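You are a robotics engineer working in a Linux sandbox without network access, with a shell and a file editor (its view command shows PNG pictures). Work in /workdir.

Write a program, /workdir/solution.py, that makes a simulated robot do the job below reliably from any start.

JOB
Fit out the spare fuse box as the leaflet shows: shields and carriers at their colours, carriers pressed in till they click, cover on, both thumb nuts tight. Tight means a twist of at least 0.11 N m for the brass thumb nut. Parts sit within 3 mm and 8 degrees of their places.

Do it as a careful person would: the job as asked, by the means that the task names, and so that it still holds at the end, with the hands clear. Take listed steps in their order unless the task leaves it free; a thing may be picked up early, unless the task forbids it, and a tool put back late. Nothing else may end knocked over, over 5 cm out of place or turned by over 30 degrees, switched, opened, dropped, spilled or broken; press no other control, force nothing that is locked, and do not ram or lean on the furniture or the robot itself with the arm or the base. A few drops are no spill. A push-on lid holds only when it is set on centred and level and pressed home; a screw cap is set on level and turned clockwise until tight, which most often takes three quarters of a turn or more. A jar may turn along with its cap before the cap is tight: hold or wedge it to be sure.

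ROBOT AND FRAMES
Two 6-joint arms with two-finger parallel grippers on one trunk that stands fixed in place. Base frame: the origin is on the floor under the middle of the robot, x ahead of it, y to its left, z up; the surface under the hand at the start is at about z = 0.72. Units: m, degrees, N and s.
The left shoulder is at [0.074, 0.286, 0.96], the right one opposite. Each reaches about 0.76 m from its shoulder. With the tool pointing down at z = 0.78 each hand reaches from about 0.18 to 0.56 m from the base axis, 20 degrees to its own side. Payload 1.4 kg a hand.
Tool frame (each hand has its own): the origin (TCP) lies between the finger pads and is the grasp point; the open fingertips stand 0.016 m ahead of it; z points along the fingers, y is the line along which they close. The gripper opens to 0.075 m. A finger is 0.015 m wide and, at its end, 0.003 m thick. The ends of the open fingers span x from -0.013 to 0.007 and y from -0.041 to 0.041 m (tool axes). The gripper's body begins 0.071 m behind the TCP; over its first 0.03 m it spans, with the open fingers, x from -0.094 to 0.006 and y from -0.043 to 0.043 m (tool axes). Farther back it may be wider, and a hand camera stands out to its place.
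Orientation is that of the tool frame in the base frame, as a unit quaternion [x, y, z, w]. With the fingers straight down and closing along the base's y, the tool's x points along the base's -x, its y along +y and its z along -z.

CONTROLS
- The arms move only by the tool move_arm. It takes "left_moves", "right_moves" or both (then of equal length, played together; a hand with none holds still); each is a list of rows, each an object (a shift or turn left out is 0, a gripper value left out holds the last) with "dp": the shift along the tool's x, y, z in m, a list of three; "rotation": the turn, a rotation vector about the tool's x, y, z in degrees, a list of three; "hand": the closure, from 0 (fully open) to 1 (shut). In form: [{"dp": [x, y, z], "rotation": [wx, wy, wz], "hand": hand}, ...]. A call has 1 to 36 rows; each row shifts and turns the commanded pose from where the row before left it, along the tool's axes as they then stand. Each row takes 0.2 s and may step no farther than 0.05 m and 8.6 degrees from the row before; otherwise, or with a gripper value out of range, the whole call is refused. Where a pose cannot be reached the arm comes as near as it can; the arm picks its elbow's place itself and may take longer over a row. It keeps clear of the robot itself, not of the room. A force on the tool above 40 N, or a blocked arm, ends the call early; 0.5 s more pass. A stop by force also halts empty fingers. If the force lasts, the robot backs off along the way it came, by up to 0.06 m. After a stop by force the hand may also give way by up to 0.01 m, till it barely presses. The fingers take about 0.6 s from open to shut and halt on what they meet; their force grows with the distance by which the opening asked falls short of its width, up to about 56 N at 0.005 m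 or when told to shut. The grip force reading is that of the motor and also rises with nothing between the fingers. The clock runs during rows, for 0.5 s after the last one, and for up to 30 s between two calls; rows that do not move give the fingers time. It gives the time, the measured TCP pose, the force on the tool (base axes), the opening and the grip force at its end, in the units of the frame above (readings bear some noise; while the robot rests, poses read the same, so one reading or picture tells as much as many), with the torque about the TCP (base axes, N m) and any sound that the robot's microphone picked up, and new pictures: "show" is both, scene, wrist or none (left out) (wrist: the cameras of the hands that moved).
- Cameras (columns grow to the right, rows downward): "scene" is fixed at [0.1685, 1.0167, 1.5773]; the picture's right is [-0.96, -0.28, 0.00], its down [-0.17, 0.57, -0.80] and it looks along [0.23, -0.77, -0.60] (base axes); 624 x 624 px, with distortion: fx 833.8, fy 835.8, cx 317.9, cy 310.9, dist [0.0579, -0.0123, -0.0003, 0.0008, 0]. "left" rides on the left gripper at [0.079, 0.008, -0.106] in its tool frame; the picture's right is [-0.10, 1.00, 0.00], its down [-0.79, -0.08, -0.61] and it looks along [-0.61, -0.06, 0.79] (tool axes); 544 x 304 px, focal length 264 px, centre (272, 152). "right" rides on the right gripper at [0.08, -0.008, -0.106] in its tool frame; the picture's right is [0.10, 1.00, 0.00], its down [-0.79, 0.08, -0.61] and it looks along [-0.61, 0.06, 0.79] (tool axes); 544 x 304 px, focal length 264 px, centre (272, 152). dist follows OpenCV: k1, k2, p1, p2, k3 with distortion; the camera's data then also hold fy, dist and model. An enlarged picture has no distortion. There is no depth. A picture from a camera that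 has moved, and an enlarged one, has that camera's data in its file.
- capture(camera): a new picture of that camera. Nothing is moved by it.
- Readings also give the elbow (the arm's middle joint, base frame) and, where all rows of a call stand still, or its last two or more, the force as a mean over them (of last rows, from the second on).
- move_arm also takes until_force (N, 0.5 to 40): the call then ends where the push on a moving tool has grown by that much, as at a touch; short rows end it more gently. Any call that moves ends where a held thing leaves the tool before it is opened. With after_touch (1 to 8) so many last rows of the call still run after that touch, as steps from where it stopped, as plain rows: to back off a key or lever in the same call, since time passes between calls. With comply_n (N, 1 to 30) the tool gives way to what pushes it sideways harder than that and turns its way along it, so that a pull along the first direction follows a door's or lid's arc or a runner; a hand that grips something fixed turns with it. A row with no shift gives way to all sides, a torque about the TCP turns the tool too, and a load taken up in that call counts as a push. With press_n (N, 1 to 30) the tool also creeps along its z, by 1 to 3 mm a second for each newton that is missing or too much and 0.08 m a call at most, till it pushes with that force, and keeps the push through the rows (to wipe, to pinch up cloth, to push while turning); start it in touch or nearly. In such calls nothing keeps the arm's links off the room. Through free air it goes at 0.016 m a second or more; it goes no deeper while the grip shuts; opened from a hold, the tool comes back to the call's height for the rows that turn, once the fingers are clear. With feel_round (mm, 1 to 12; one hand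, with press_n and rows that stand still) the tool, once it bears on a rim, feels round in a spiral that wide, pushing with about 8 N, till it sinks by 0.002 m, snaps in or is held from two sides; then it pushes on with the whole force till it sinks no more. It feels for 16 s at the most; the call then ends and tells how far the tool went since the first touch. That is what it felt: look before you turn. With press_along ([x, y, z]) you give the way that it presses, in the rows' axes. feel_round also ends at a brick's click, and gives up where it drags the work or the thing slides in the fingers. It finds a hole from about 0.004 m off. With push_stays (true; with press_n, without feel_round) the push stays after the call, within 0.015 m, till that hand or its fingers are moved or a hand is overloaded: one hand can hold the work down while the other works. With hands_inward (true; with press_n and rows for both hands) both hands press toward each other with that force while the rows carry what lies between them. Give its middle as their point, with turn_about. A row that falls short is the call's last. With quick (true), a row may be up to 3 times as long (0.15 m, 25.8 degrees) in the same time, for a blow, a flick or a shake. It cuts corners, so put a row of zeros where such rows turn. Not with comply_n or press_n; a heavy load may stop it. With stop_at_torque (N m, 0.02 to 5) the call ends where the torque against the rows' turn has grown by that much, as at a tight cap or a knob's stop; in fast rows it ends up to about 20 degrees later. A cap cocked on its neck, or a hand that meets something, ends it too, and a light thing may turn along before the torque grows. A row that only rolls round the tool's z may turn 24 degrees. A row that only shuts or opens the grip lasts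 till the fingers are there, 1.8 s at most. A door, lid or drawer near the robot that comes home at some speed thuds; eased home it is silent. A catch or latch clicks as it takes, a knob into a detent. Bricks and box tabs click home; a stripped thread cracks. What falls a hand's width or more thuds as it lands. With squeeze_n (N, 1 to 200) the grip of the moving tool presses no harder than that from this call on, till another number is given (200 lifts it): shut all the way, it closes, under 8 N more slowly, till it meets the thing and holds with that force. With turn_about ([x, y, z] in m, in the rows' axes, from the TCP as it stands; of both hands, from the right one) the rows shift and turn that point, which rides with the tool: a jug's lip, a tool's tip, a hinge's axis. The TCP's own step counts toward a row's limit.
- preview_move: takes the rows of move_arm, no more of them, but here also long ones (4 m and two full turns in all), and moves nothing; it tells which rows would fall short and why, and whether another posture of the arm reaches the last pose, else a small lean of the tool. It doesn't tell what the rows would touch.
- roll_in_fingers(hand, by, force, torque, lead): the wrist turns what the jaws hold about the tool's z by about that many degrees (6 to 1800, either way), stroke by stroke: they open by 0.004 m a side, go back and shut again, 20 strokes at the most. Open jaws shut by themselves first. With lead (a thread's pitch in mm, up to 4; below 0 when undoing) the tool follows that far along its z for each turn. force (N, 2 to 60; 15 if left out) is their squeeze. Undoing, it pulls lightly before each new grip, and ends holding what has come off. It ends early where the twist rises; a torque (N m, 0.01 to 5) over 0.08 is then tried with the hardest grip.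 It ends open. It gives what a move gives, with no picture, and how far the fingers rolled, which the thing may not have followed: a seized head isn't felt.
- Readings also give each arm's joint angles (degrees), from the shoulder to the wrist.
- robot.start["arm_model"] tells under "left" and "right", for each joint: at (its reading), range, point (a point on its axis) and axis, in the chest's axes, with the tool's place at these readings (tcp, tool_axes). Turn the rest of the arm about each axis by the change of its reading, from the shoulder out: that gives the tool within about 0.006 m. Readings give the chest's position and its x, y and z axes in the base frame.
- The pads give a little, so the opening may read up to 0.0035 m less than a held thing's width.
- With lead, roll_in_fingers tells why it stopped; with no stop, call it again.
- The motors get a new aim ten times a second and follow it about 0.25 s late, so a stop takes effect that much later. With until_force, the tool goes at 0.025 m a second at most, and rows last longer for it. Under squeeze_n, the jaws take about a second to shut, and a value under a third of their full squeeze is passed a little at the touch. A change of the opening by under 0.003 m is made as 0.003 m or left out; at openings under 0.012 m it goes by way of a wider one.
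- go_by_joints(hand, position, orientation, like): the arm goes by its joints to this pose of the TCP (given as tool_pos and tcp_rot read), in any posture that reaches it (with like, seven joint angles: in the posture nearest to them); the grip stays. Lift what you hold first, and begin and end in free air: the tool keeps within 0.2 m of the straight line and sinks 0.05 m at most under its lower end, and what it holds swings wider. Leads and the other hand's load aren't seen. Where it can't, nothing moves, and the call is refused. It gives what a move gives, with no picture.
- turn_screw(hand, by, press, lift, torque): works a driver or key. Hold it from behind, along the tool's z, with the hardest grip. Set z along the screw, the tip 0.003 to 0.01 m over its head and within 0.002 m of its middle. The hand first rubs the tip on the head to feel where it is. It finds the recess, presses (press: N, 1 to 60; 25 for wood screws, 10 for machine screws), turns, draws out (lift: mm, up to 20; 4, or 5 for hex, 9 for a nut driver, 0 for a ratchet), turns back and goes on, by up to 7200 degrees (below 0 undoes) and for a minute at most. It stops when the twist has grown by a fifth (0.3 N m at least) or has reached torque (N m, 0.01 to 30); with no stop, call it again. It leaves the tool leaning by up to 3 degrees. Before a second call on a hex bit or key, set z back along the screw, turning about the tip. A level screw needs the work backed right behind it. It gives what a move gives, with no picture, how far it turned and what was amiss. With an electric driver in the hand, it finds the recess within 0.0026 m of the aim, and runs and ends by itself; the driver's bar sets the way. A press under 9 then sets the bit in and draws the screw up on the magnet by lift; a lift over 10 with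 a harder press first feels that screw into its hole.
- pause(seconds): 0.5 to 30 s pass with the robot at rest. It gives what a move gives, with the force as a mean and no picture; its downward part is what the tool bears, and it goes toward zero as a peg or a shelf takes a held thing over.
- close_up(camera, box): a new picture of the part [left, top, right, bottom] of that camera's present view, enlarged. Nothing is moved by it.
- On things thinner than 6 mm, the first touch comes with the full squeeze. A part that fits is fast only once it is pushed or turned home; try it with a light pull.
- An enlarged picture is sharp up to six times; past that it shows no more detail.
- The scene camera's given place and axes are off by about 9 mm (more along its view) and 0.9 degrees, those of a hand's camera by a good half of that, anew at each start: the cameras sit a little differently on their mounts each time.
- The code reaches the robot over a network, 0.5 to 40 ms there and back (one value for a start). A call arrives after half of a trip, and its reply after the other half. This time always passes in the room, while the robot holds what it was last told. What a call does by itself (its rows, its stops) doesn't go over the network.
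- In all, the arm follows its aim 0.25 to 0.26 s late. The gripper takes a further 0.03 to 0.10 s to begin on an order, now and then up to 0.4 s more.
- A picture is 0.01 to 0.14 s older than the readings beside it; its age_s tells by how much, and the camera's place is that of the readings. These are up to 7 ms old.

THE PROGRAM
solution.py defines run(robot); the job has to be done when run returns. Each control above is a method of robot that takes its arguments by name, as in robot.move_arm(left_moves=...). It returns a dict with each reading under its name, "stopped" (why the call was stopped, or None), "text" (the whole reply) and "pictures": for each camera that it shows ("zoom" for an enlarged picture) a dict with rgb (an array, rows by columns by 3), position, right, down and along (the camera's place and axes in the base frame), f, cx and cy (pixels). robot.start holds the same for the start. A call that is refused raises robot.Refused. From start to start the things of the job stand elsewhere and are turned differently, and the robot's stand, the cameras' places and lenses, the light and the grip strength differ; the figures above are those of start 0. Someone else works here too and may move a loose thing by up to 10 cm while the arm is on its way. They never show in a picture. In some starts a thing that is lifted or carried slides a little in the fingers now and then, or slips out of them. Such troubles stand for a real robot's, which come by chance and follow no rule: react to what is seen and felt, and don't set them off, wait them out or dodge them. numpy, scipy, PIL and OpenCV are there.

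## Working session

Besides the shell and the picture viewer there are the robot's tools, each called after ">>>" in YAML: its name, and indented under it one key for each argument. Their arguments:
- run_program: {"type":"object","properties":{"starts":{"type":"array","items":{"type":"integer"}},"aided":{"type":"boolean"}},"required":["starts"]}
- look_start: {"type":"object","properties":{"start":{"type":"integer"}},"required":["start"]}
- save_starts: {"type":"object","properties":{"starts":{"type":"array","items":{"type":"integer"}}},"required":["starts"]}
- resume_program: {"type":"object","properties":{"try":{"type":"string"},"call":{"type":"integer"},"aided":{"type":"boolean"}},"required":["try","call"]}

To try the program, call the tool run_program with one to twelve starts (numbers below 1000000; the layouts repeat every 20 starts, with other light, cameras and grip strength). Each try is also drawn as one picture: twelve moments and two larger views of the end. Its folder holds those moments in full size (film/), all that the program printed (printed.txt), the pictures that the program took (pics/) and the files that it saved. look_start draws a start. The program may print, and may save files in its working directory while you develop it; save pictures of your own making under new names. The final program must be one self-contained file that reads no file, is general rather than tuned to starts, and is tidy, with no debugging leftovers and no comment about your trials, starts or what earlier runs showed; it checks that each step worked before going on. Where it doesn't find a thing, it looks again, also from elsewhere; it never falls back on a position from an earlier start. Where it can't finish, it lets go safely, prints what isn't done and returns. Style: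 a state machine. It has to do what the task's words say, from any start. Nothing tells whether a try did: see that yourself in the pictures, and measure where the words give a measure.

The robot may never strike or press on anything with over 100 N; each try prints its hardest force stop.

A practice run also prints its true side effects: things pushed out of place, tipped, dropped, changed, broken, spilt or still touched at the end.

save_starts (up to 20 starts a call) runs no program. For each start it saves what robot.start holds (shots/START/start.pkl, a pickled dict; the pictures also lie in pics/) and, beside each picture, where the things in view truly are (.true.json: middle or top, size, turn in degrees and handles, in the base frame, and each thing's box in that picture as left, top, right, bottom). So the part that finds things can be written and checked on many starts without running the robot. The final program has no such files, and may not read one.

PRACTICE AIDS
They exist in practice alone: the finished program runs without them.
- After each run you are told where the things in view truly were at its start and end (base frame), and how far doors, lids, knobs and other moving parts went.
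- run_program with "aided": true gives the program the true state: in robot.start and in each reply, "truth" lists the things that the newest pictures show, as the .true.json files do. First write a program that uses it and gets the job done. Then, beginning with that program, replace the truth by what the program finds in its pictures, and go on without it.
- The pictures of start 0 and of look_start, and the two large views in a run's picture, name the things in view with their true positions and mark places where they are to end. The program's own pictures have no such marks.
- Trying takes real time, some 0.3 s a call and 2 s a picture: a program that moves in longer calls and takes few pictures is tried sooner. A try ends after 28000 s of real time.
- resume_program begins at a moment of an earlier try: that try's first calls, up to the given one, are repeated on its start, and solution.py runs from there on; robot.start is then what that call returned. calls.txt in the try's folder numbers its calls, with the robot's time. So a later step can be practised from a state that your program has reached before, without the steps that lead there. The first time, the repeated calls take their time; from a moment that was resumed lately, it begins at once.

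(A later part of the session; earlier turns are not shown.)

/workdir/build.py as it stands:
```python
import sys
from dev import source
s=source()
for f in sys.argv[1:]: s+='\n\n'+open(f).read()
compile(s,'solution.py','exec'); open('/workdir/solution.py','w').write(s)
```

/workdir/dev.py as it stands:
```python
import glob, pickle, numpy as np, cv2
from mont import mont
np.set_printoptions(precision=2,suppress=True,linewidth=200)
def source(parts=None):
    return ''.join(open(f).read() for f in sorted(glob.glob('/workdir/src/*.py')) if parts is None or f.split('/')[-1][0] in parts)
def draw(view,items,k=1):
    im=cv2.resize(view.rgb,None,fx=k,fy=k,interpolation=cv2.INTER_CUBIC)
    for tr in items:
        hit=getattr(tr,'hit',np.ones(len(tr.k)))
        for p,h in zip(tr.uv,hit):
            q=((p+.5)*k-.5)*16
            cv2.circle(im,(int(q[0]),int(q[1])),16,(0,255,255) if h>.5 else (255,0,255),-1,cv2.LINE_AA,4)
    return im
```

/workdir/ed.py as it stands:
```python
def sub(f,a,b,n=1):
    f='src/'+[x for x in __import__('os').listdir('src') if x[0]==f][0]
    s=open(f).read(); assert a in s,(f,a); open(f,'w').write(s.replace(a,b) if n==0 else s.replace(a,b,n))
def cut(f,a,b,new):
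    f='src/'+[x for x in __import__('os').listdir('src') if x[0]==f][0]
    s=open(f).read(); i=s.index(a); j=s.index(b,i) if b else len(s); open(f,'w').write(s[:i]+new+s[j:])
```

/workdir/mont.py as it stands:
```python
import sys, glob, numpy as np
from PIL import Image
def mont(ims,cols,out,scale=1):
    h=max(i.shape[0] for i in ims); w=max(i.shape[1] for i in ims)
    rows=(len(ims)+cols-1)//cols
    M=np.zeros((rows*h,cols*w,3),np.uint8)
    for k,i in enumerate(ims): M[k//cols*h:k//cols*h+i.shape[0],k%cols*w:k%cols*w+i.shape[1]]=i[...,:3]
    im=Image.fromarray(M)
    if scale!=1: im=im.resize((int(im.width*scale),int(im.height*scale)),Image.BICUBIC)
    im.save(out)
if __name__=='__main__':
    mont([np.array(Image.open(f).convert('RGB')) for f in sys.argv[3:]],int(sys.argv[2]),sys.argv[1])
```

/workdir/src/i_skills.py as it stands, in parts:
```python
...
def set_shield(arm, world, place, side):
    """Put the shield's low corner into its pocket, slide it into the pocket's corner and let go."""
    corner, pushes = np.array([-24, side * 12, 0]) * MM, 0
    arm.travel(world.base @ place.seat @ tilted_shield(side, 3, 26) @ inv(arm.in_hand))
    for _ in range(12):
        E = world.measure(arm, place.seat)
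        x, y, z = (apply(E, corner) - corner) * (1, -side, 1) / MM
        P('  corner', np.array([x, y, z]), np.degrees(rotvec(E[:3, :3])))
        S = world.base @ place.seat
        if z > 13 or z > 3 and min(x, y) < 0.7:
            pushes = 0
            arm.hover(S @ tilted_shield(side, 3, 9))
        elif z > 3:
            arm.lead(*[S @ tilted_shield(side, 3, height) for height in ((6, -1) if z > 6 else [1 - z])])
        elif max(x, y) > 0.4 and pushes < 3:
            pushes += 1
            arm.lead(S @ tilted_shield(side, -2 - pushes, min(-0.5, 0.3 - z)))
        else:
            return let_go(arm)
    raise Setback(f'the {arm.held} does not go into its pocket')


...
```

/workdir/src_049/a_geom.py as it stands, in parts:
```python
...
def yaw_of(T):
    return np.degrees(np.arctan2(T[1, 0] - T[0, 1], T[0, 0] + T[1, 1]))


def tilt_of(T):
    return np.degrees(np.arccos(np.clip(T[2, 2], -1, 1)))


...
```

```bash
cd /workdir && cat > t_st.py <<'E'
from dev import *
import sys
exec(source())
def P(*a): pass
def load(run,n):
    class U(pickle.Unpickler):
        def persistent_load(self,k): return None if k=='robot' else globals()[k]
    return U(open(f'runs/{run}/st{n}.pkl','rb')).load()
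if __name__=='__main__':
  for n in sys.argv[2:]:
    j=load(sys.argv[1],n); print(n)
    for p in j.world.parts+j.world.racks:
        if not p.place: print('  ',p,p.middle*1000,round(yaw_of(p.T)),round(tilt_of(p.T)),round(p.score,2))
E
ls runs/048_start206 | tr '\n' ' '; python3 t_st.py 048_start206 $(ls runs/048_start206 | grep '^st' | tr -dc '0-9\n' | sort -n | sed -n '9,15p'); grep -n -A50 'blue carrier -> rack' runs/048_start206/log.txt | cut -c1-100
```

```text
calls.txt film.png log.txt mov.pkl printed.txt solution.py st108.pkl st137.pkl st169.pkl st198.pkl st224.pkl st270.pkl st320.pkl st354.pkl st411.pkl st43.pkl st444.pkl st477.pkl st482.pkl st487.pkl st527.pkl st560.pkl st588.pkl st615.pkl st69.pkl st735.pkl st883.pkl 320
   white carrier [ 371.46 -283.27  754.63] 0 1 0.85
   brass nut [ 548.42 -321.63  726.44] 0 1 0.82
   yellow carrier [ 372.93 -213.1   750.73] 0 1 0.81
   brass nut [ 540.35 -207.22  725.84] 0 1 0.81
   white carrier [ 483.11 -358.25  729.76] -180 89 0.75
   white carrier [ 463.25 -351.79  751.4 ] 0 0 0.8
   blue carrier [ 499.32 -300.1   730.47] -90 92 0.73
   cream cover [581.19 330.02 742.5 ] 174 1 0.83
   black rack [ 371.8  -284.99  732.85] 0 2 0.0
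   black rack [ 457.92 -283.35  730.68] 0 1 0.0
354
   white carrier [ 371.46 -283.27  754.63] 0 1 0.85
   brass nut [ 548.42 -321.63  726.44] 0 1 0.82
   brass nut [ 540.35 -207.22  725.84] 0 1 0.81
   white carrier [ 483.11 -358.25  729.76] -180 89 0.75
   white carrier [ 463.25 -351.79  751.4 ] 0 0 0.8
   blue carrier [ 499.32 -300.1   730.47] -90 92 0.73
   cream cover [581.19 330.02 742.5 ] 174 1 0.83
   black rack [ 371.8  -284.99  732.85] 0 2 0.0
   black rack [ 457.92 -283.35  730.68] 0 1 0.0
411
   white carrier [ 371.46 -283.27  754.63] 0 1 0.85
   brass nut [ 551.82 -321.99  726.85] 0 0 0.82
   brass nut [ 542.81 -206.4   726.48] 0 1 0.81
   white carrier [ 483.11 -358.25  729.76] -180 89 0.75
   white carrier [ 463.25 -351.79  751.4 ] 0 0 0.8
   cream cover [581.19 330.02 742.5 ] 174 1 0.83
   blue carrier [ 462.97 -207.6   751.96] 1 2 0.84
   black rack [ 371.8  -284.99  732.85] 0 2 0.0
   black rack [ 459.68 -283.37  729.2 ] 0 1 0.0
444
   white carrier [ 371.46 -283.27  754.63] 0 1 0.85
   brass nut [ 551.82 -321.99  726.85] 0 0 0.82
   brass nut [ 542.81 -206.4   726.48] 0 1 0.81
   white carrier [ 483.11 -358.25  729.76] -180 89 0.75
   white carrier [ 463.25 -351.79  751.4 ] 0 0 0.8
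   cream cover [581.19 330.02 742.5 ] 174 1 0.83
   black rack [ 371.8  -284.99  732.85] 0 2 0.0
   black rack [ 459.68 -283.37  729.2 ] 0 1 0.0
477
   brass nut [ 551.82 -321.99  726.85] 0 0 0.82
   brass nut [ 542.81 -206.4   726.48] 0 1 0.81
   white carrier [ 483.11 -358.25  729.76] -180 89 0.75
   white carrier [ 463.25 -351.79  751.4 ] 0 0 0.8
   cream cover [581.19 330.02 742.5 ] 174 1 0.83
   black rack [ 371.8  -284.99  732.85] 0 2 0.0
   black rack [ 459.68 -283.37  729.2 ] 0 1 0.0
482
   brass nut [ 547.25 -322.96  726.75] 0 1 0.82
   brass nut [ 542.81 -206.4   726.48] 0 1 0.81
   white carrier [ 483.11 -358.25  729.76] -180 89 0.75
   cream cover [581.19 330.02 742.5 ] 174 1 0.83
   black rack [ 371.8  -284.99  732.85] 0 2 0.0
   black rack [ 459.68 -283.37  729.2 ] 0 1 0.0
487
   brass nut [ 548.78 -323.11  724.95] 0 1 0.82
   brass nut [ 539.85 -209.6   724.78] 0 1 0.81
   cream cover [581.19 330.02 742.5 ] 174 1 0.83
   white carrier [ 462.72 -358.57  749.33] 178 92 0.85
   black rack [ 371.8  -284.99  732.85] 0 2 0.0
   black rack [ 459.68 -283.37  729.2 ] 0 1 0.0
331:== blue carrier -> rack right 6.0 90 20 -30
332-# pick 516.4
333-   see blue carrier 0.67 [-0.89 -1.04  0.91 -1.94  0.35 -0.07]
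334-   off [-0.01 -3.04 50.41]
335-   see blue carrier 0.73 [-1.44  0.36  0.6  -1.33  0.43  0.22]
336-   off [ 4.88 -1.97 23.39]
337-   see blue carrier 0.78 [ 0.85 -0.15  0.09  0.15 -0.36  0.01]
338-   off [ 3.6  -0.09 23.91]
339-   see blue carrier 0.68 [ 1.56  1.18 -0.83 -0.47 -0.06  0.17]
340-   off [ 0.01 -0.04 20.51]
341-   see blue carrier 0.73 [-0.92 -1.33 -0.24 -0.35  0.67 -0.17]
342-   off [ 0.11 -1.14  2.11]
343-   gap 0.0432 0.044 43.4
344-   held 0.74 [ 0.41 -1.09 -2.63 -3.97  0.41 -0.17] 0
345-# fit 535.4
346-   held 0.65 [-0.05 -1.03  1.43  1.46 -0.4   0.09] 0
347-   rack 0.83 185 [ 0.85  0.   -1.31  0.01  0.22 -0.12]
348-  rack -4.882847471033108 23.09428011648725 12.482559744392798
349-   held 0.67 [-0.11 -0.69  0.23 -1.8   0.14 -0.34] 0
350-   rack 0.81 169 [ 0.1  -0.   -0.12  0.02  0.13  0.32]
351-  rack -3.1901728014236745 5.8051601003366695 12.482559744392798
352-   held 0.69 [-0.12 -0.1  -0.25 -1.98  0.36  0.23] 0
353-   rack 0.72 156 [ 0.02 -0.    0.99  0.51 -0.32  0.12]
354-  rack 0.4372770740106789 -5.371762654059035 12.482559744392798
355-   held 0.67 [-0.04  0.05  0.03  0.39  0.2   0.12] 0
356-   rack 0.74 136 [ 0.54  0.   -2.15  0.22  0.11 -0.34]
357-  rack 1.8174463243395316 0.6828320817419721 12.482559744392798
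358-   held 0.70 [ 0.28  0.15 -0.25 -0.51 -0.82 -0.42] 0
359-   rack 0.76 161 [ 0.01 -0.    2.33  0.23  0.07  0.06]
360-  rack -1.1850685685328124 0.527260892732171 12.482559744392798
361-   held 0.69 [-0.14  0.02  0.1   0.72  0.55  0.07] 0
362-   rack 0.70 137 [-0.6  -0.   -0.95  0.01  0.06  0.22]
363-  rack 6.1716916412520115 1.0309156322555155 12.482559744392798
364-   held 0.70 [ 0.11  0.02 -0.13 -0.72 -0.38  0.09] 0
365-   rack 0.77 164 [ 0.63 -0.    0.78  0.26  0.19  0.02]
366-  rack -3.385233539029185 2.3980850543087358 12.482559744392798
367-   held 0.69 [-0.15 -0.04  0.2   0.91  0.39 -0.11] 0
368-   rack 0.75 135 [-0.77  0.   -1.25 -0.09 -0.06 -0.09]
369-  rack 5.051015641188143 1.7268407941748547 12.482559744392798
370-   held 0.70 [ 0.21  0.09 -0.26 -0.92 -0.61 -0.1 ] 0
371-   rack 0.79 162 [ 0.67 -0.    0.72  0.14  0.05 -0.14]
372-  rack -2.475091666641879 2.5292525450989753 12.482559744392798
373-   held 0.70 [-0.19  0.17 -0.09  0.29  0.68  0.64] 0
374-   rack 0.77 164 [-0.49  0.   -0.97 -0.05  0.05  0.14]
375-  rack 1.0653492647876044 2.403653304498477 12.482559744392798
376-   held 0.68 [-0.08 -0.2   0.37  0.82  0.1  -0.23] 0
377-   rack 0.68 163 [ 1.47 -0.    1.35 -1.55 -0.09 -0.06]
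378-  rack 1.0315248572854827 5.955028454147634 12.482559744392798
379-   held 0.71 [ 0.23 -0.05 -0.15 -0.96 -0.78 -0.43] 0
380-   rack 0.70 152 [-0.55 -0.   -0.88  0.28  0.25  0.01]
381-  rack -0.013677773816043954 -10.365064064797458 12.482559744392798
```

```bash
cd /workdir && cat x_drop.py; python3 - <<'E'
from ed import *
sub('i',"min(-0.5, 0.3 - z)))","min(-0.5, 0.3 - 1.5 * z)))")
E
for r in 200 202 207 211; do grep -B1 -e '== brass' runs/048_start$r/log.txt | tr '\n' ' '; echo; done; python3 - <<'E'
from dev import *
mont([cv2.resize(cv2.imread(glob.glob(f'shots/{n}/pics/*scene.png')[0])[...,::-1],(300,300),interpolation=cv2.INTER_AREA) for n in range(20)],5,'v/a.png')
E
```

```text
_D = dict(armed=False, n={})
def _prep(job):
    seed = int(job.left.wide.rgb.astype(np.int64).sum())
    _D['rng'] = np.random.default_rng(seed)
    _D['kinds'] = [{SHIELD: (0.8, 1), COVER: (0.7, 1)}, {CARRIER: (0.6, 1)}, {NUT: (0.7, 3), COVER: (0.6, 2), CARRIER: (0.15, 1)}][seed % 3]
    P('drop kinds', [k.name for k in _D['kinds']])
_travel = Arm.travel
def _travel2(self, goal):
    if self.held and self.held.kind in _D['kinds'] and norm((goal - self.tool)[:2, 3]) > 0.05:
        p, most = _D['kinds'][self.held.kind]; key = str(self.held)
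        if _D['n'].get(key, 0) < most * (2 if key in ('brass nut', 'white shield', 'white carrier') else 1) and _D['rng'].random() < p:
            _D['n'][key] = _D['n'].get(key, 0) + 1; _D['armed'] = True
    _travel(self, goal)
Arm.travel = _travel2
_play = Arm.play
def _play2(self, rows, **o):
    if _D['armed']:
        _D['armed'] = False
        k = int(_D['rng'].integers(3, max(len(rows) - 4, 4)))
        rows = [dict(r) for r in rows[:k + 2]]; rows[k]['hand'] = float(np.clip(1 - (self.gap + 0.008) / OPEN, 0, 1))
        _play(self, rows, **o); self.lose_step()
        P('!! DROP', self.held, self.tool[:3, 3])
        raise Setback('test drop')
    _play(self, rows, **o)
Arm.play = _play2
@ call 541 == brass nut -> brass nut right 2.7 0 28 0 -- @ call 566 == brass nut -> brass nut left 0.6 0 10 0 -- @ call 709 == brass nut -> brass nut right 1.5 0 10 0 
@ call 468 == brass nut -> brass nut right 3.2 0 35 0 -- @ call 491 == brass nut -> brass nut left 0.6 0 10 0 -- @ call 610 == brass nut -> brass nut right 0.9 0 10 0 
@ call 595 == brass nut -> brass nut right 5.5 0 28 0 -- @ call 618 == brass nut -> brass nut left 3.6 0 20 0 -- @ call 816 == brass nut -> brass nut right 6.2 0 28 0 -- @ call 841 == brass nut -> brass nut right 4.7 30 20 0 
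@ call 611 == brass nut -> brass nut right 4.6 0 28 0 -- @ call 617 == brass nut -> brass nut right 4.0 30 28 0 -- @ call 641 == brass nut -> brass nut left 3.0 0 20 0 -- @ call 787 == brass nut -> brass nut right 4.5 0 28 0 -- @ call 810 == brass nut -> brass nut left 3.7 0 20 0 
```

View /workdir/v/a.png

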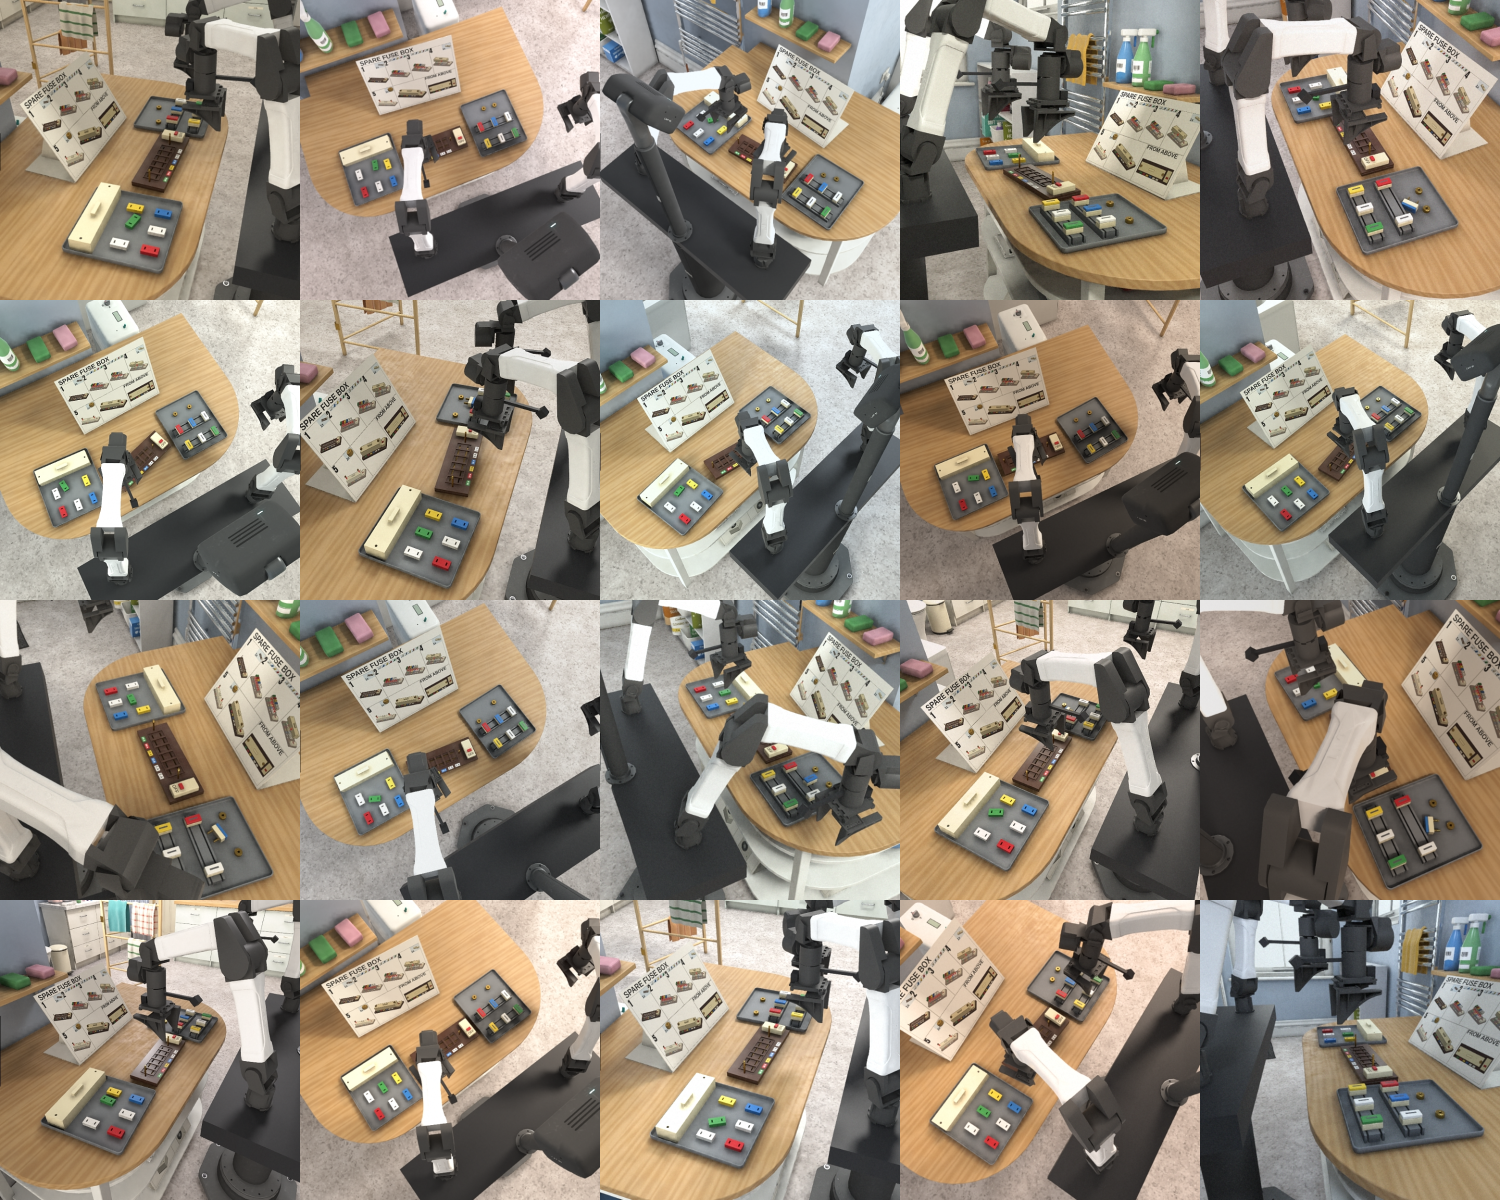

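```bash
cd /workdir && sed "s/_D\['kinds'\] = \[.*/_D['kinds'] = {NUT: (0.6, 1)}/" x_drop.py > x_nut.py && python3 build.py devhooks.py x_nut.py && python3 lint.py | grep -v 'unused local'; cp -r src src_051
```

```text
unused globals {'_time', 'run'}
unused methods []
unused attrs set()
```

>>> run_program:
  starts: [312,308,314,313,301,307,311,315,310,304,306,309]

```text
start 312: the program did not end by itself; ended at 1383 s after 836 calls; force stops 0; side effects: none; picture: runs/051_start312/film.png
truly, at the start (base frame, m): six-way fuse base middle [0.479, 0.119, 0.755], turned -88.0 degrees; green fuse shield middle [0.465, 0.425, 0.73], turned -89.0 degrees; red fuse shield middle [0.378, 0.493, 0.73], turned -89.0 degrees; yellow fuse shield middle [0.467, 0.355, 0.73], turned -89.0 degrees; blue fuse shield middle [0.381, 0.353, 0.73], turned -89.0 degrees; white fuse shield middle [0.464, 0.495, 0.73], turned -89.0 degrees; white fuse shield middle [0.379, 0.423, 0.73], turned -89.0 degrees; fuse cover middle [0.559, 0.426, 0.75], turned -89.0 degrees; green fuse carrier middle [0.4, -0.25, 0.745], turned -88.0 degrees; red fuse carrier middle [0.482, -0.107, 0.745], turned -88.0 degrees; yellow fuse carrier middle [0.396, -0.11, 0.745], turned -88.0 degrees; blue fuse carrier middle [0.513, -0.186, 0.745], turned -83.0 degrees; white fuse carrier middle [0.398, -0.18, 0.745], turned -88.0 degrees; white fuse carrier middle [0.486, -0.247, 0.745], turned -88.0 degrees; brass thumb nut middle [0.569, -0.134, 0.73], turned -88.0 degrees; brass thumb nut middle [0.571, -0.214, 0.73], turned -88.0 degrees
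truly, at the end (base frame, m): six-way fuse base middle [0.479, 0.12, 0.755], turned -88.0 degrees; fuse cover middle [0.478, 0.144, 0.766], turned -88.0 degrees; brass thumb nut middle [0.474, 0.251, 0.787], turned -70.0 degrees; brass thumb nut middle [0.485, -0.041, 0.729], turned -90.0 degrees; fuse shield tray middle [0.471, 0.425, 0.728], turned -89.0 degrees; fuse carrier tray middle [0.491, -0.177, 0.731], turned -88.0 degrees
fit: stopped in row 6 (left hand): the held thing left the tool; the commanded pose is now the measured one
the cream cover has slipped out of the fingers
fit: test drop
the brass nut has slipped out of the fingers
pick: the right hand does not reach there
fit: test drop
the brass nut has slipped out of the fingers

start 308: the program ran to its end; ended at 1526 s after 941 calls; force stops 0; side effects: none; picture: runs/051_start308/film.png
truly, at the start (base frame, m): six-way fuse base middle [0.489, 0.129, 0.755], turned -93.0 degrees; green fuse shield middle [0.491, 0.416, 0.73], turned 158.0 degrees; red fuse shield middle [0.396, 0.5, 0.73], turned -90.0 degrees; yellow fuse shield middle [0.482, 0.36, 0.73], turned -90.0 degrees; blue fuse shield middle [0.396, 0.36, 0.73], turned -90.0 degrees; white fuse shield middle [0.482, 0.5, 0.73], turned -90.0 degrees; white fuse shield middle [0.396, 0.43, 0.73], turned -90.0 degrees; fuse cover middle [0.576, 0.43, 0.75], turned -90.0 degrees; green fuse carrier middle [0.395, -0.268, 0.745], turned -84.0 degrees; red fuse carrier middle [0.466, -0.12, 0.745], turned -84.0 degrees; yellow fuse carrier middle [0.381, -0.129, 0.745], turned -84.0 degrees; blue fuse carrier middle [0.473, -0.19, 0.745], turned -84.0 degrees; white fuse carrier middle [0.388, -0.199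, 0.745], turned -84.0 degrees; white fuse carrier middle [0.48, -0.26, 0.745], turned -84.0 degrees; brass thumb nut middle [0.555, -0.141, 0.73], turned -84.0 degrees; brass thumb nut middle [0.563, -0.221, 0.73], turned -84.0 degrees
truly, at the end (base frame, m): six-way fuse base middle [0.489, 0.129, 0.755], turned -92.0 degrees; fuse cover middle [0.49, 0.153, 0.766], turned -92.0 degrees; brass thumb nut middle [0.486, 0.048, 0.787], turned -123.0 degrees; fuse shield tray middle [0.488, 0.43, 0.728], turned -90.0 degrees; fuse carrier tray middle [0.48, -0.189, 0.731], turned -84.0 degrees
check: the blue shield in way 3 does not sit well
fit: test drop
tighten: the nut is not on its stud

start 314: the program did not end by itself; ended at 1046 s after 599 calls; force stops 0; side effects: none; picture: runs/051_start314/film.png
truly, at the start (base frame, m): six-way fuse base middle [0.422, 0.177, 0.755], turned -96.0 degrees; green fuse shield middle [0.407, 0.495, 0.73], turned -9.0 degrees; red fuse shield middle [0.338, 0.554, 0.73], turned -87.0 degrees; yellow fuse shield middle [0.432, 0.42, 0.73], turned -87.0 degrees; blue fuse shield middle [0.346, 0.415, 0.73], turned -87.0 degrees; white fuse shield middle [0.423, 0.559, 0.73], turned -87.0 degrees; white fuse shield middle [0.342, 0.485, 0.73], turned -87.0 degrees; fuse cover middle [0.521, 0.495, 0.75], turned -87.0 degrees; green fuse carrier middle [0.333, -0.189, 0.745], turned -95.0 degrees; red fuse carrier middle [0.431, -0.058, 0.745], turned -95.0 degrees; yellow fuse carrier middle [0.346, -0.05, 0.745], turned -95.0 degrees; blue fuse carrier middle [0.474, -0.148, 0.734], turned -37.0 degrees; white fuse carrier middle [0.339, -0.12, 0.745], turned -95.0 degrees; white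 fuse carrier middle [0.419, -0.197, 0.745], turned -95.0 degrees; brass thumb nut middle [0.514, -0.095, 0.73], turned -95.0 degrees; brass thumb nut middle [0.518, -0.171, 0.73], turned -105.0 degrees
truly, at the end (base frame, m): six-way fuse base middle [0.422, 0.177, 0.755], turned -96.0 degrees; fuse cover middle [0.425, 0.201, 0.766], turned -97.0 degrees; brass thumb nut middle [0.462, 0.146, 0.746], turned 58.0 degrees; brass thumb nut middle [0.519, -0.171, 0.73], turned -105.0 degrees; fuse carrier tray middle [0.432, -0.128, 0.731], turned -95.0 degrees; fuse shield tray middle [0.434, 0.49, 0.728], turned -87.0 degrees
fit: test drop
the brass nut has slipped out of the fingers
fit: test drop
the brass nut has slipped out of the fingers

start 313: the program ran to its end; ended at 1742 s after 1120 calls; force stops 0; side effects: none; picture: runs/051_start313/film.png
truly, at the start (base frame, m): six-way fuse base middle [0.482, 0.12, 0.755], turned -88.0 degrees; green fuse shield middle [0.501, 0.41, 0.73], turned -62.0 degrees; red fuse shield middle [0.406, 0.49, 0.73], turned -89.0 degrees; yellow fuse shield middle [0.495, 0.351, 0.73], turned -89.0 degrees; blue fuse shield middle [0.409, 0.35, 0.73], turned -89.0 degrees; white fuse shield middle [0.492, 0.491, 0.73], turned -89.0 degrees; white fuse shield middle [0.408, 0.42, 0.73], turned -89.0 degrees; fuse cover middle [0.588, 0.423, 0.75], turned -89.0 degrees; green fuse carrier middle [0.396, -0.255, 0.745], turned -90.0 degrees; red fuse carrier middle [0.482, -0.115, 0.745], turned -90.0 degrees; yellow fuse carrier middle [0.396, -0.115, 0.745], turned -90.0 degrees; blue fuse carrier middle [0.528, -0.184, 0.734], turned 179.0 degrees; white fuse carrier middle [0.396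, -0.185, 0.745], turned -90.0 degrees; white fuse carrier middle [0.482, -0.255, 0.745], turned -90.0 degrees; brass thumb nut middle [0.545, -0.122, 0.73], turned -81.0 degrees; brass thumb nut middle [0.568, -0.225, 0.73], turned -90.0 degrees
truly, at the end (base frame, m): six-way fuse base middle [0.483, 0.12, 0.755], turned -88.0 degrees; fuse cover middle [0.483, 0.145, 0.766], turned -88.0 degrees; brass thumb nut middle [0.485, 0.039, 0.787], turned -24.0 degrees; brass thumb nut middle [0.479, 0.251, 0.787], turned -74.0 degrees; fuse shield tray middle [0.5, 0.421, 0.728], turned -89.0 degrees; fuse carrier tray middle [0.488, -0.184, 0.731], turned -90.0 degrees
check: the white shield in way 1 does not sit well
fit: test drop
the brass nut has slipped out of the fingers
pick: the fingers do not get down to the brass nut
pick: the fingers missed the brass nut
pick: the fingers do not get down to the brass nut
fit: test drop
the brass nut has slipped out of the fingers

start 301: the program ran to its end; ended at 1510 s after 982 calls; force stops 0; side effects: none; picture: runs/051_start301/film.png
truly, at the start (base frame, m): six-way fuse base middle [0.477, 0.122, 0.755], turned -90.0 degrees; green fuse shield middle [0.499, 0.416, 0.73], turned -99.0 degrees; red fuse shield middle [0.396, 0.5, 0.73], turned -90.0 degrees; yellow fuse shield middle [0.482, 0.36, 0.73], turned -90.0 degrees; blue fuse shield middle [0.396, 0.36, 0.73], turned -90.0 degrees; white fuse shield middle [0.482, 0.5, 0.73], turned -90.0 degrees; white fuse shield middle [0.396, 0.43, 0.73], turned -90.0 degrees; fuse cover middle [0.576, 0.43, 0.75], turned -90.0 degrees; green fuse carrier middle [0.396, -0.255, 0.745], turned -90.0 degrees; red fuse carrier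 middle [0.482, -0.115, 0.745], turned -90.0 degrees; yellow fuse carrier middle [0.396, -0.115, 0.745], turned -90.0 degrees; blue fuse carrier middle [0.482, -0.185, 0.745], turned -90.0 degrees; white fuse carrier middle [0.396, -0.185, 0.745], turned -90.0 degrees; white fuse carrier middle [0.482, -0.255, 0.745], turned -90.0 degrees; brass thumb nut middle [0.571, -0.169, 0.73], turned -26.0 degrees; brass thumb nut middle [0.568, -0.225, 0.73], turned -90.0 degrees
truly, at the end (base frame, m): six-way fuse base middle [0.477, 0.123, 0.755], turned -90.0 degrees; fuse cover middle [0.478, 0.148, 0.766], turned -91.0 degrees; brass thumb nut middle [0.477, 0.042, 0.787], turned -18.0 degrees; fuse shield tray middle [0.488, 0.43, 0.728], turned -90.0 degrees; fuse carrier tray middle [0.489, -0.185, 0.731], turned -90.0 degrees
fit: the white carrier does not go into its shield
fit: test drop
the brass nut has slipped out of the fingers

start 307: the program ran to its end; ended at 2334 s after 1011 calls; force stops 0; side effects: none; picture: runs/051_start307/film.png
truly, at the start (base frame, m): six-way fuse base middle [0.499, 0.064, 0.755], turned -101.0 degrees; green fuse shield middle [0.549, 0.373, 0.73], turned 12.0 degrees; red fuse shield middle [0.431, 0.441, 0.73], turned -84.0 degrees; yellow fuse shield middle [0.532, 0.312, 0.73], turned -84.0 degrees; blue fuse shield middle [0.447, 0.302, 0.73], turned -84.0 degrees; white fuse shield middle [0.517, 0.451, 0.73], turned -84.0 degrees; white fuse shield middle [0.439, 0.372, 0.73], turned -84.0 degrees; fuse cover middle [0.618, 0.391, 0.75], turned -84.0 degrees; green fuse carrier middle [0.446, -0.305, 0.745], turned -90.0 degrees; red fuse carrier middle [0.532, -0.165, 0.745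], turned -90.0 degrees; yellow fuse carrier middle [0.446, -0.165, 0.745], turned -90.0 degrees; blue fuse carrier middle [0.532, -0.235, 0.745], turned -90.0 degrees; white fuse carrier middle [0.446, -0.235, 0.745], turned -90.0 degrees; white fuse carrier middle [0.532, -0.305, 0.745], turned -90.0 degrees; brass thumb nut middle [0.618, -0.195, 0.73], turned -90.0 degrees; brass thumb nut middle [0.618, -0.275, 0.73], turned -90.0 degrees
truly, at the end (base frame, m): six-way fuse base middle [0.502, 0.064, 0.755], turned -102.0 degrees; fuse cover middle [0.507, 0.088, 0.766], turned -102.0 degrees; brass thumb nut middle [0.528, 0.193, 0.787], turned -47.0 degrees; brass thumb nut middle [0.519, -0.129, 0.733], turned 176.0 degrees; fuse shield tray middle [0.531, 0.382, 0.728], turned -84.0 degrees; fuse box leaflet middle [0.832, 0.062, 0.853], turned -90.0 degrees; fuse carrier tray middle [0.539, -0.235, 0.731], turned -90.0 degrees
fit: stopped in row 7 (left hand): the held thing left the tool; the commanded pose is now the measured one
the yellow shield has slipped out of the fingers
fit: test drop
the brass nut has slipped out of the fingers
choose: no arm can bring a part for the brass nut
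choose: no arm can bring a part for the brass nut
choose: no part is seen for the brass nut
choose: no arm can bring a part for the brass nut
choose: no part is seen for the brass nut
not done: the brass nut

start 311: the program ran to its end; ended at 1746 s after 1073 calls; force stops 0; side effects: none; picture: runs/051_start311/film.png
truly, at the start (base frame, m): six-way fuse base middle [0.505, 0.074, 0.755], turned -98.0 degrees; green fuse shield middle [0.505, 0.4, 0.73], turned 154.0 degrees; red fuse shield middle [0.448, 0.456, 0.73], turned -91.0 degrees; yellow fuse shield middle [0.531, 0.314, 0.73], turned -91.0 degrees; blue fuse shield middle [0.445, 0.316, 0.73], turned -91.0 degrees; white fuse shield middle [0.534, 0.454, 0.73], turned -91.0 degrees; white fuse shield middle [0.446, 0.386, 0.73], turned -91.0 degrees; fuse cover middle [0.626, 0.382, 0.75], turned -91.0 degrees; green fuse carrier middle [0.452, -0.313, 0.745], turned -86.0 degrees; red fuse carrier middle [0.529, -0.168, 0.745], turned -86.0 degrees; yellow fuse carrier middle [0.443, -0.173, 0.745], turned -86.0 degrees; blue fuse carrier middle [0.534, -0.238, 0.745], turned -86.0 degrees; white fuse carrier middle [0.448, -0.243, 0.745], turned -86.0 degrees; white fuse carrier middle [0.538, -0.308, 0.745], turned -86.0 degrees; brass thumb nut middle [0.578, -0.164, 0.73], turned 6.0 degrees; brass thumb nut middle [0.622, -0.272, 0.73], turned -86.0 degrees
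truly, at the end (base frame, m): six-way fuse base middle [0.507, 0.074, 0.755], turned -97.0 degrees; fuse cover middle [0.51, 0.098, 0.766], turned -97.0 degrees; brass thumb nut middle [0.522, 0.204, 0.787], turned 23.0 degrees; brass thumb nut middle [0.497, -0.007, 0.787], turned -111.0 degrees; fuse shield tray middle [0.538, 0.384, 0.728], turned -91.0 degrees; fuse carrier tray middle [0.54, -0.237, 0.731], turned -86.0 degrees
fit: stopped in row 12 (left hand): the held thing left the tool; the commanded pose is now the measured one
the brass nut has slipped out of the fingers

start 315: the program ran to its end; ended at 1318 s after 874 calls; force stops 0; side effects: none; picture: runs/051_start315/film.png
truly, at the start (base frame, m): six-way fuse base middle [0.449, 0.123, 0.755], turned -86.0 degrees; green fuse shield middle [0.491, 0.41, 0.73], turned -87.0 degrees; red fuse shield middle [0.393, 0.497, 0.73], turned -83.0 degrees; yellow fuse shield middle [0.496, 0.369, 0.73], turned -83.0 degrees; blue fuse shield middle [0.411, 0.358, 0.73], turned -83.0 degrees; white fuse shield middle [0.479, 0.508, 0.73], turned -83.0 degrees; white fuse shield middle [0.402, 0.428, 0.73], turned -83.0 degrees; fuse cover middle [0.581, 0.45, 0.75], turned -83.0 degrees; green fuse carrier middle [0.396, -0.255, 0.745], turned -90.0 degrees; red fuse carrier middle [0.482, -0.115, 0.745], turned -90.0 degrees; yellow fuse carrier middle [0.396, -0.115, 0.745], turned -90.0 degrees; blue fuse carrier middle [0.482, -0.185, 0.745], turned -90.0 degrees; white fuse carrier middle [0.396, -0.185, 0.745], turned -90.0 degrees; white fuse carrier middle [0.482, -0.255, 0.745], turned -90.0 degrees; brass thumb nut middle [0.568, -0.145, 0.73], turned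 -90.0 degrees; brass thumb nut middle [0.568, -0.225, 0.73], turned -90.0 degrees
truly, at the end (base frame, m): six-way fuse base middle [0.449, 0.123, 0.755], turned -85.0 degrees; fuse cover middle [0.448, 0.149, 0.766], turned -85.0 degrees; brass thumb nut middle [0.439, 0.254, 0.787], turned -21.0 degrees; brass thumb nut middle [0.456, 0.043, 0.787], turned -84.0 degrees; fuse shield tray middle [0.493, 0.439, 0.728], turned -83.0 degrees; fuse carrier tray middle [0.488, -0.185, 0.731], turned -90.0 degrees

start 310: the program ran to its end; ended at 3050 s after 1205 calls; force stops 0; side effects: none; picture: runs/051_start310/film.png
truly, at the start (base frame, m): six-way fuse base middle [0.49, -0.031, 0.755], turned -87.0 degrees; green fuse shield middle [0.451, 0.281, 0.73], turned -176.0 degrees; red fuse shield middle [0.387, 0.352, 0.73], turned -88.0 degrees; yellow fuse shield middle [0.478, 0.215, 0.73], turned -88.0 degrees; blue fuse shield middle [0.392, 0.212, 0.73], turned -88.0 degrees; white fuse shield middle [0.473, 0.355, 0.73], turned -88.0 degrees; white fuse shield middle [0.389, 0.282, 0.73], turned -88.0 degrees; fuse cover middle [0.569, 0.289, 0.75], turned -88.0 degrees; green fuse carrier middle [0.396, -0.405, 0.745], turned -90.0 degrees; red fuse carrier middle [0.482, -0.265, 0.745], turned -90.0 degrees; yellow fuse carrier middle [0.396, -0.265, 0.745], turned -90.0 degrees; blue fuse carrier middle [0.533, -0.313, 0.734], turned -171.0 degrees; white fuse carrier middle [0.396, -0.335, 0.745], turned -90.0 degrees; white fuse carrier middle [0.482, -0.405, 0.745], turned -90.0 degrees; brass thumb nut middle [0.573, -0.266, 0.73], turned 0.0 degrees; brass thumb nut middle [0.568, -0.375, 0.73], turned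 -90.0 degrees
truly, at the end (base frame, m): six-way fuse base middle [0.49, -0.031, 0.755], turned -87.0 degrees; fuse cover middle [0.489, -0.006, 0.766], turned -87.0 degrees; brass thumb nut middle [0.482, 0.1, 0.787], turned 20.0 degrees; brass thumb nut middle [0.588, -0.188, 0.729], turned -179.0 degrees; fuse carrier tray middle [0.488, -0.335, 0.731], turned -90.0 degrees; fuse shield tray middle [0.481, 0.285, 0.728], turned -88.0 degrees
fit: stopped in row 28 (left hand): the held thing left the tool; the commanded pose is now the measured one
the green shield has slipped out of the fingers
fit: the blue carrier does not go into the rack
fit: test drop
the brass nut has slipped out of the fingers
pick: the brass nut is not seen in the fingers
choose: no part is seen for the brass nut
choose: no part is seen for the brass nut
not done: the brass nut

start 304: the program ran to its end; ended at 3225 s after 1231 calls; force stops 0; side effects: none; picture: runs/051_start304/film.png
truly, at the start (base frame, m): six-way fuse base middle [0.448, -0.03, 0.755], turned -90.0 degrees; green fuse shield middle [0.39, 0.276, 0.73], turned -24.0 degrees; red fuse shield middle [0.321, 0.343, 0.73], turned -91.0 degrees; yellow fuse shield middle [0.405, 0.202, 0.73], turned -91.0 degrees; blue fuse shield middle [0.319, 0.203, 0.73], turned -91.0 degrees; white fuse shield middle [0.407, 0.342, 0.73], turned -91.0 degrees; white fuse shield middle [0.32, 0.273, 0.73], turned -91.0 degrees; fuse cover middle [0.5, 0.271, 0.75], turned -91.0 degrees; green fuse carrier middle [0.341, -0.394, 0.745], turned -92.0 degrees; red fuse carrier middle [0.431, -0.257, 0.745], turned -92.0 degrees; yellow fuse carrier middle [0.345, -0.254, 0.745], turned -92.0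 degrees; blue fuse carrier middle [0.48, -0.339, 0.734], turned 47.0 degrees; white fuse carrier middle [0.343, -0.324, 0.745], turned -92.0 degrees; white fuse carrier middle [0.427, -0.397, 0.745], turned -92.0 degrees; brass thumb nut middle [0.527, -0.3, 0.73], turned 75.0 degrees; brass thumb nut middle [0.514, -0.369, 0.73], turned -92.0 degrees
truly, at the end (base frame, m): six-way fuse base middle [0.448, -0.03, 0.755], turned -90.0 degrees; fuse cover middle [0.448, -0.005, 0.766], turned -90.0 degrees; brass thumb nut middle [0.466, -0.006, 0.787], turned 70.0 degrees; fuse carrier tray middle [0.435, -0.327, 0.731], turned -92.0 degrees; fuse shield tray middle [0.412, 0.272, 0.728], turned -91.0 degrees
fit: the blue carrier does not go into the rack
fit: test drop
the brass nut has slipped out of the fingers
fit: test drop
the brass nut has slipped out of the fingers
choose: no part is seen for the brass nut
choose: no part is seen for the brass nut
not done: the brass nut

start 306: the program ran to its end; ended at 2974 s after 1128 calls; force stops 0; side effects: none; picture: runs/051_start306/film.png
truly, at the start (base frame, m): six-way fuse base middle [0.467, 0.015, 0.755], turned -84.0 degrees; green fuse shield middle [0.478, 0.332, 0.73], turned -93.0 degrees; red fuse shield middle [0.396, 0.406, 0.73], turned -93.0 degrees; yellow fuse shield middle [0.474, 0.262, 0.73], turned -93.0 degrees; blue fuse shield middle [0.388, 0.267, 0.73], turned -93.0 degrees; white fuse shield middle [0.482, 0.402, 0.73], turned -93.0 degrees; white fuse shield middle [0.392, 0.337, 0.73], turned -93.0 degrees; fuse cover middle [0.572, 0.327, 0.75], turned -93.0 degrees; green fuse carrier middle [0.404, -0.362, 0.745], turned -87.0 degrees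; red fuse carrier middle [0.483, -0.217, 0.745], turned -87.0 degrees; yellow fuse carrier middle [0.397, -0.222, 0.745], turned -87.0 degrees; blue fuse carrier middle [0.532, -0.303, 0.734], turned 4.0 degrees; white fuse carrier middle [0.4, -0.292, 0.745], turned -87.0 degrees; white fuse carrier middle [0.49, -0.357, 0.745], turned -87.0 degrees; brass thumb nut middle [0.561, -0.208, 0.73], turned -37.0 degrees; brass thumb nut middle [0.574, -0.323, 0.73], turned -87.0 degrees
truly, at the end (base frame, m): six-way fuse base middle [0.469, 0.016, 0.755], turned -84.0 degrees; fuse cover middle [0.467, 0.04, 0.766], turned -84.0 degrees; brass thumb nut middle [0.456, 0.146, 0.787], turned -15.0 degrees; brass thumb nut middle [0.697, 0.065, 0.729], turned 171.0 degrees; fuse carrier tray middle [0.493, -0.287, 0.731], turned -87.0 degrees; fuse shield tray middle [0.484, 0.332, 0.728], turned -93.0 degrees
fit: test drop
the brass nut has slipped out of the fingers
choose: no part is seen for the brass nut
choose: no part is seen for the brass nut
not done: the brass nut

start 309: the program did not end by itself; ended at 962 s after 543 calls; force stops 0; side effects: none; picture: runs/051_start309/film.png
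truly, at the start (base frame, m): six-way fuse base middle [0.446, 0.061, 0.755], turned -78.0 degrees; green fuse shield middle [0.481, 0.387, 0.73], turned -91.0 degrees; red fuse shield middle [0.396, 0.459, 0.73], turned -91.0 degrees; yellow fuse shield middle [0.479, 0.317, 0.73], turned -91.0 degrees; blue fuse shield middle [0.393, 0.319, 0.73], turned -91.0 degrees; white fuse shield middle [0.482, 0.457, 0.73], turned -91.0 degrees; white fuse shield middle [0.395, 0.389, 0.73], turned -91.0 degrees; fuse cover middle [0.575, 0.385, 0.75], turned -91.0 degrees; green fuse carrier middle [0.396, -0.305, 0.745], turned -90.0 degrees; red fuse carrier middle [0.482, -0.165, 0.745], turned -90.0 degrees; yellow fuse carrier middle [0.396, -0.165, 0.745], turned -90.0 degrees; blue fuse carrier middle [0.482, -0.235, 0.745], turned -90.0 degrees; white fuse carrier middle [0.396, -0.235, 0.745], turned -90.0 degrees; white fuse carrier middle [0.482, -0.305, 0.745], turned -90.0 degrees; brass thumb nut middle [0.568, -0.195, 0.73], turned -90.0 degrees; brass thumb nut middle [0.568, -0.275, 0.73], turned -90.0 degrees
truly, at the end (base frame, m): six-way fuse base middle [0.448, 0.062, 0.755], turned -78.0 degrees; fuse cover middle [0.443, 0.086, 0.766], turned -78.0 degrees; brass thumb nut middle [0.471, 0.014, 0.787], turned -83.0 degrees; brass thumb nut middle [0.568, -0.275, 0.73], turned -90.0 degrees; fuse carrier tray middle [0.488, -0.235, 0.731], turned -90.0 degrees; fuse shield tray middle [0.487, 0.387, 0.728], turned -91.0 degrees; fuse box leaflet middle [0.809, 0.08, 0.853], turned -86.0 degrees
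pick: stopped in row 7 (left hand): the held thing left the tool; the commanded pose is now the measured one
the cream cover has slipped out of the fingers
fit: test drop
the brass nut has slipped out of the fingers
```

```bash
cd /workdir; for r in 312 314 309; do echo "=== $r"; ls runs/051_start$r | grep -v '^st' | tr '\n' ' '; tail -3 runs/051_start$r/printed.txt; tail -3 runs/051_start$r/calls.txt; tail -22 runs/051_start$r/log.txt | cut -c1-150; done
```

```text
=== 312
calls.txt film film.png log.txt pics printed.txt solution.py pick: the right hand does not reach there
fit: test drop
the brass nut has slipped out of the fingers
834 1374.1 s capture
835 1382.8 s move_arm
836 1382.8 s capture
@ call 823
# search 1327.8
   hunt brass nut 0.04 0.85 14 [ 443.43 -171.78  767.95] [-0.01  0.14  0.99]
# choose 1336.0
@ call 825
# search 1336.0
   hunt brass nut -1.49 0.81 83 [490.88 263.87 772.67] [0.02 0.08 1.  ]
# choose 1348.3
@ call 828
# search 1348.3
   hunt brass nut -0.62 0.69 83 [490.25 271.47 768.66] [-0.03  0.27  0.96]
# choose 1356.4
@ call 830
# search 1356.4
   hunt brass nut 0.33 0.63 84 [512.73 225.4  749.73] [0.06 0.15 0.99]
# choose 1366.0
@ call 832
# search 1366.0
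   hunt brass nut 0.07 0.61 83 [500.18 193.19 716.87] [-0.01  0.18  0.98]
# choose 1374.1
@ call 834
# search 1374.1
=== 314
calls.txt film film.png log.txt pics printed.txt solution.py the brass nut has slipped out of the fingers
fit: test drop
the brass nut has slipped out of the fingers
597 1038.2 s capture
598 1046.2 s move_arm
599 1046.2 s capture
@ call 586
# search 995.5
   hunt brass nut 0.02 0.81 12 [213.81 -89.77 765.7 ] [0.07 0.07 1.  ]
# choose 1007.6
@ call 589
# search 1007.6
   hunt brass nut -1.36 0.82 82 [ 517.62 -166.46  734.12] [0.   0.08 1.  ]
# choose 1015.5
@ call 591
# search 1015.5
   hunt brass nut -0.02 0.83 10 [ 484.25 -142.84  763.78] [0.01 0.98 0.19]
# choose 1022.8
@ call 593
# search 1022.8
   hunt brass nut 0.09 0.82 34 [372.34 222.33 742.18] [-0.    1.    0.06]
# choose 1030.0
@ call 595
# search 1030.0
   hunt brass nut 0.25 0.77 48 [ 493.03 -177.95  748.47] [0.   0.72 0.69]
# choose 1038.2
@ call 597
# search 1038.2
=== 309
calls.txt film film.png log.txt pics printed.txt solution.py the cream cover has slipped out of the fingers
fit: test drop
the brass nut has slipped out of the fingers
541 954.6 s capture
542 962.1 s move_arm
543 962.2 s capture
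@ call 530
# search 908.8
   hunt brass nut 0.24 0.86 34 [386.27 113.57 758.49] [-0.    0.83  0.56]
# choose 918.1
@ call 532
# search 918.1
   hunt brass nut 0.40 0.72 76 [499.38  28.23 755.05] [-0.05  0.48  0.88]
# choose 926.6
@ call 534
# search 926.6
   hunt brass nut 0.12 0.56 20 [388.89 101.39 739.98] [-0.06  0.44  0.9 ]
# choose 939.2
@ call 537
# search 939.2
   hunt brass nut -1.38 0.81 82 [ 568.45 -257.33  732.2 ] [0.02 0.1  1.  ]
# choose 947.0
@ call 539
# search 947.0
   hunt brass nut -0.57 0.81 83 [482.54  44.62 777.2 ] [ 0.   -0.03  1.  ]
# choose 954.5
@ call 541
# search 954.5
```

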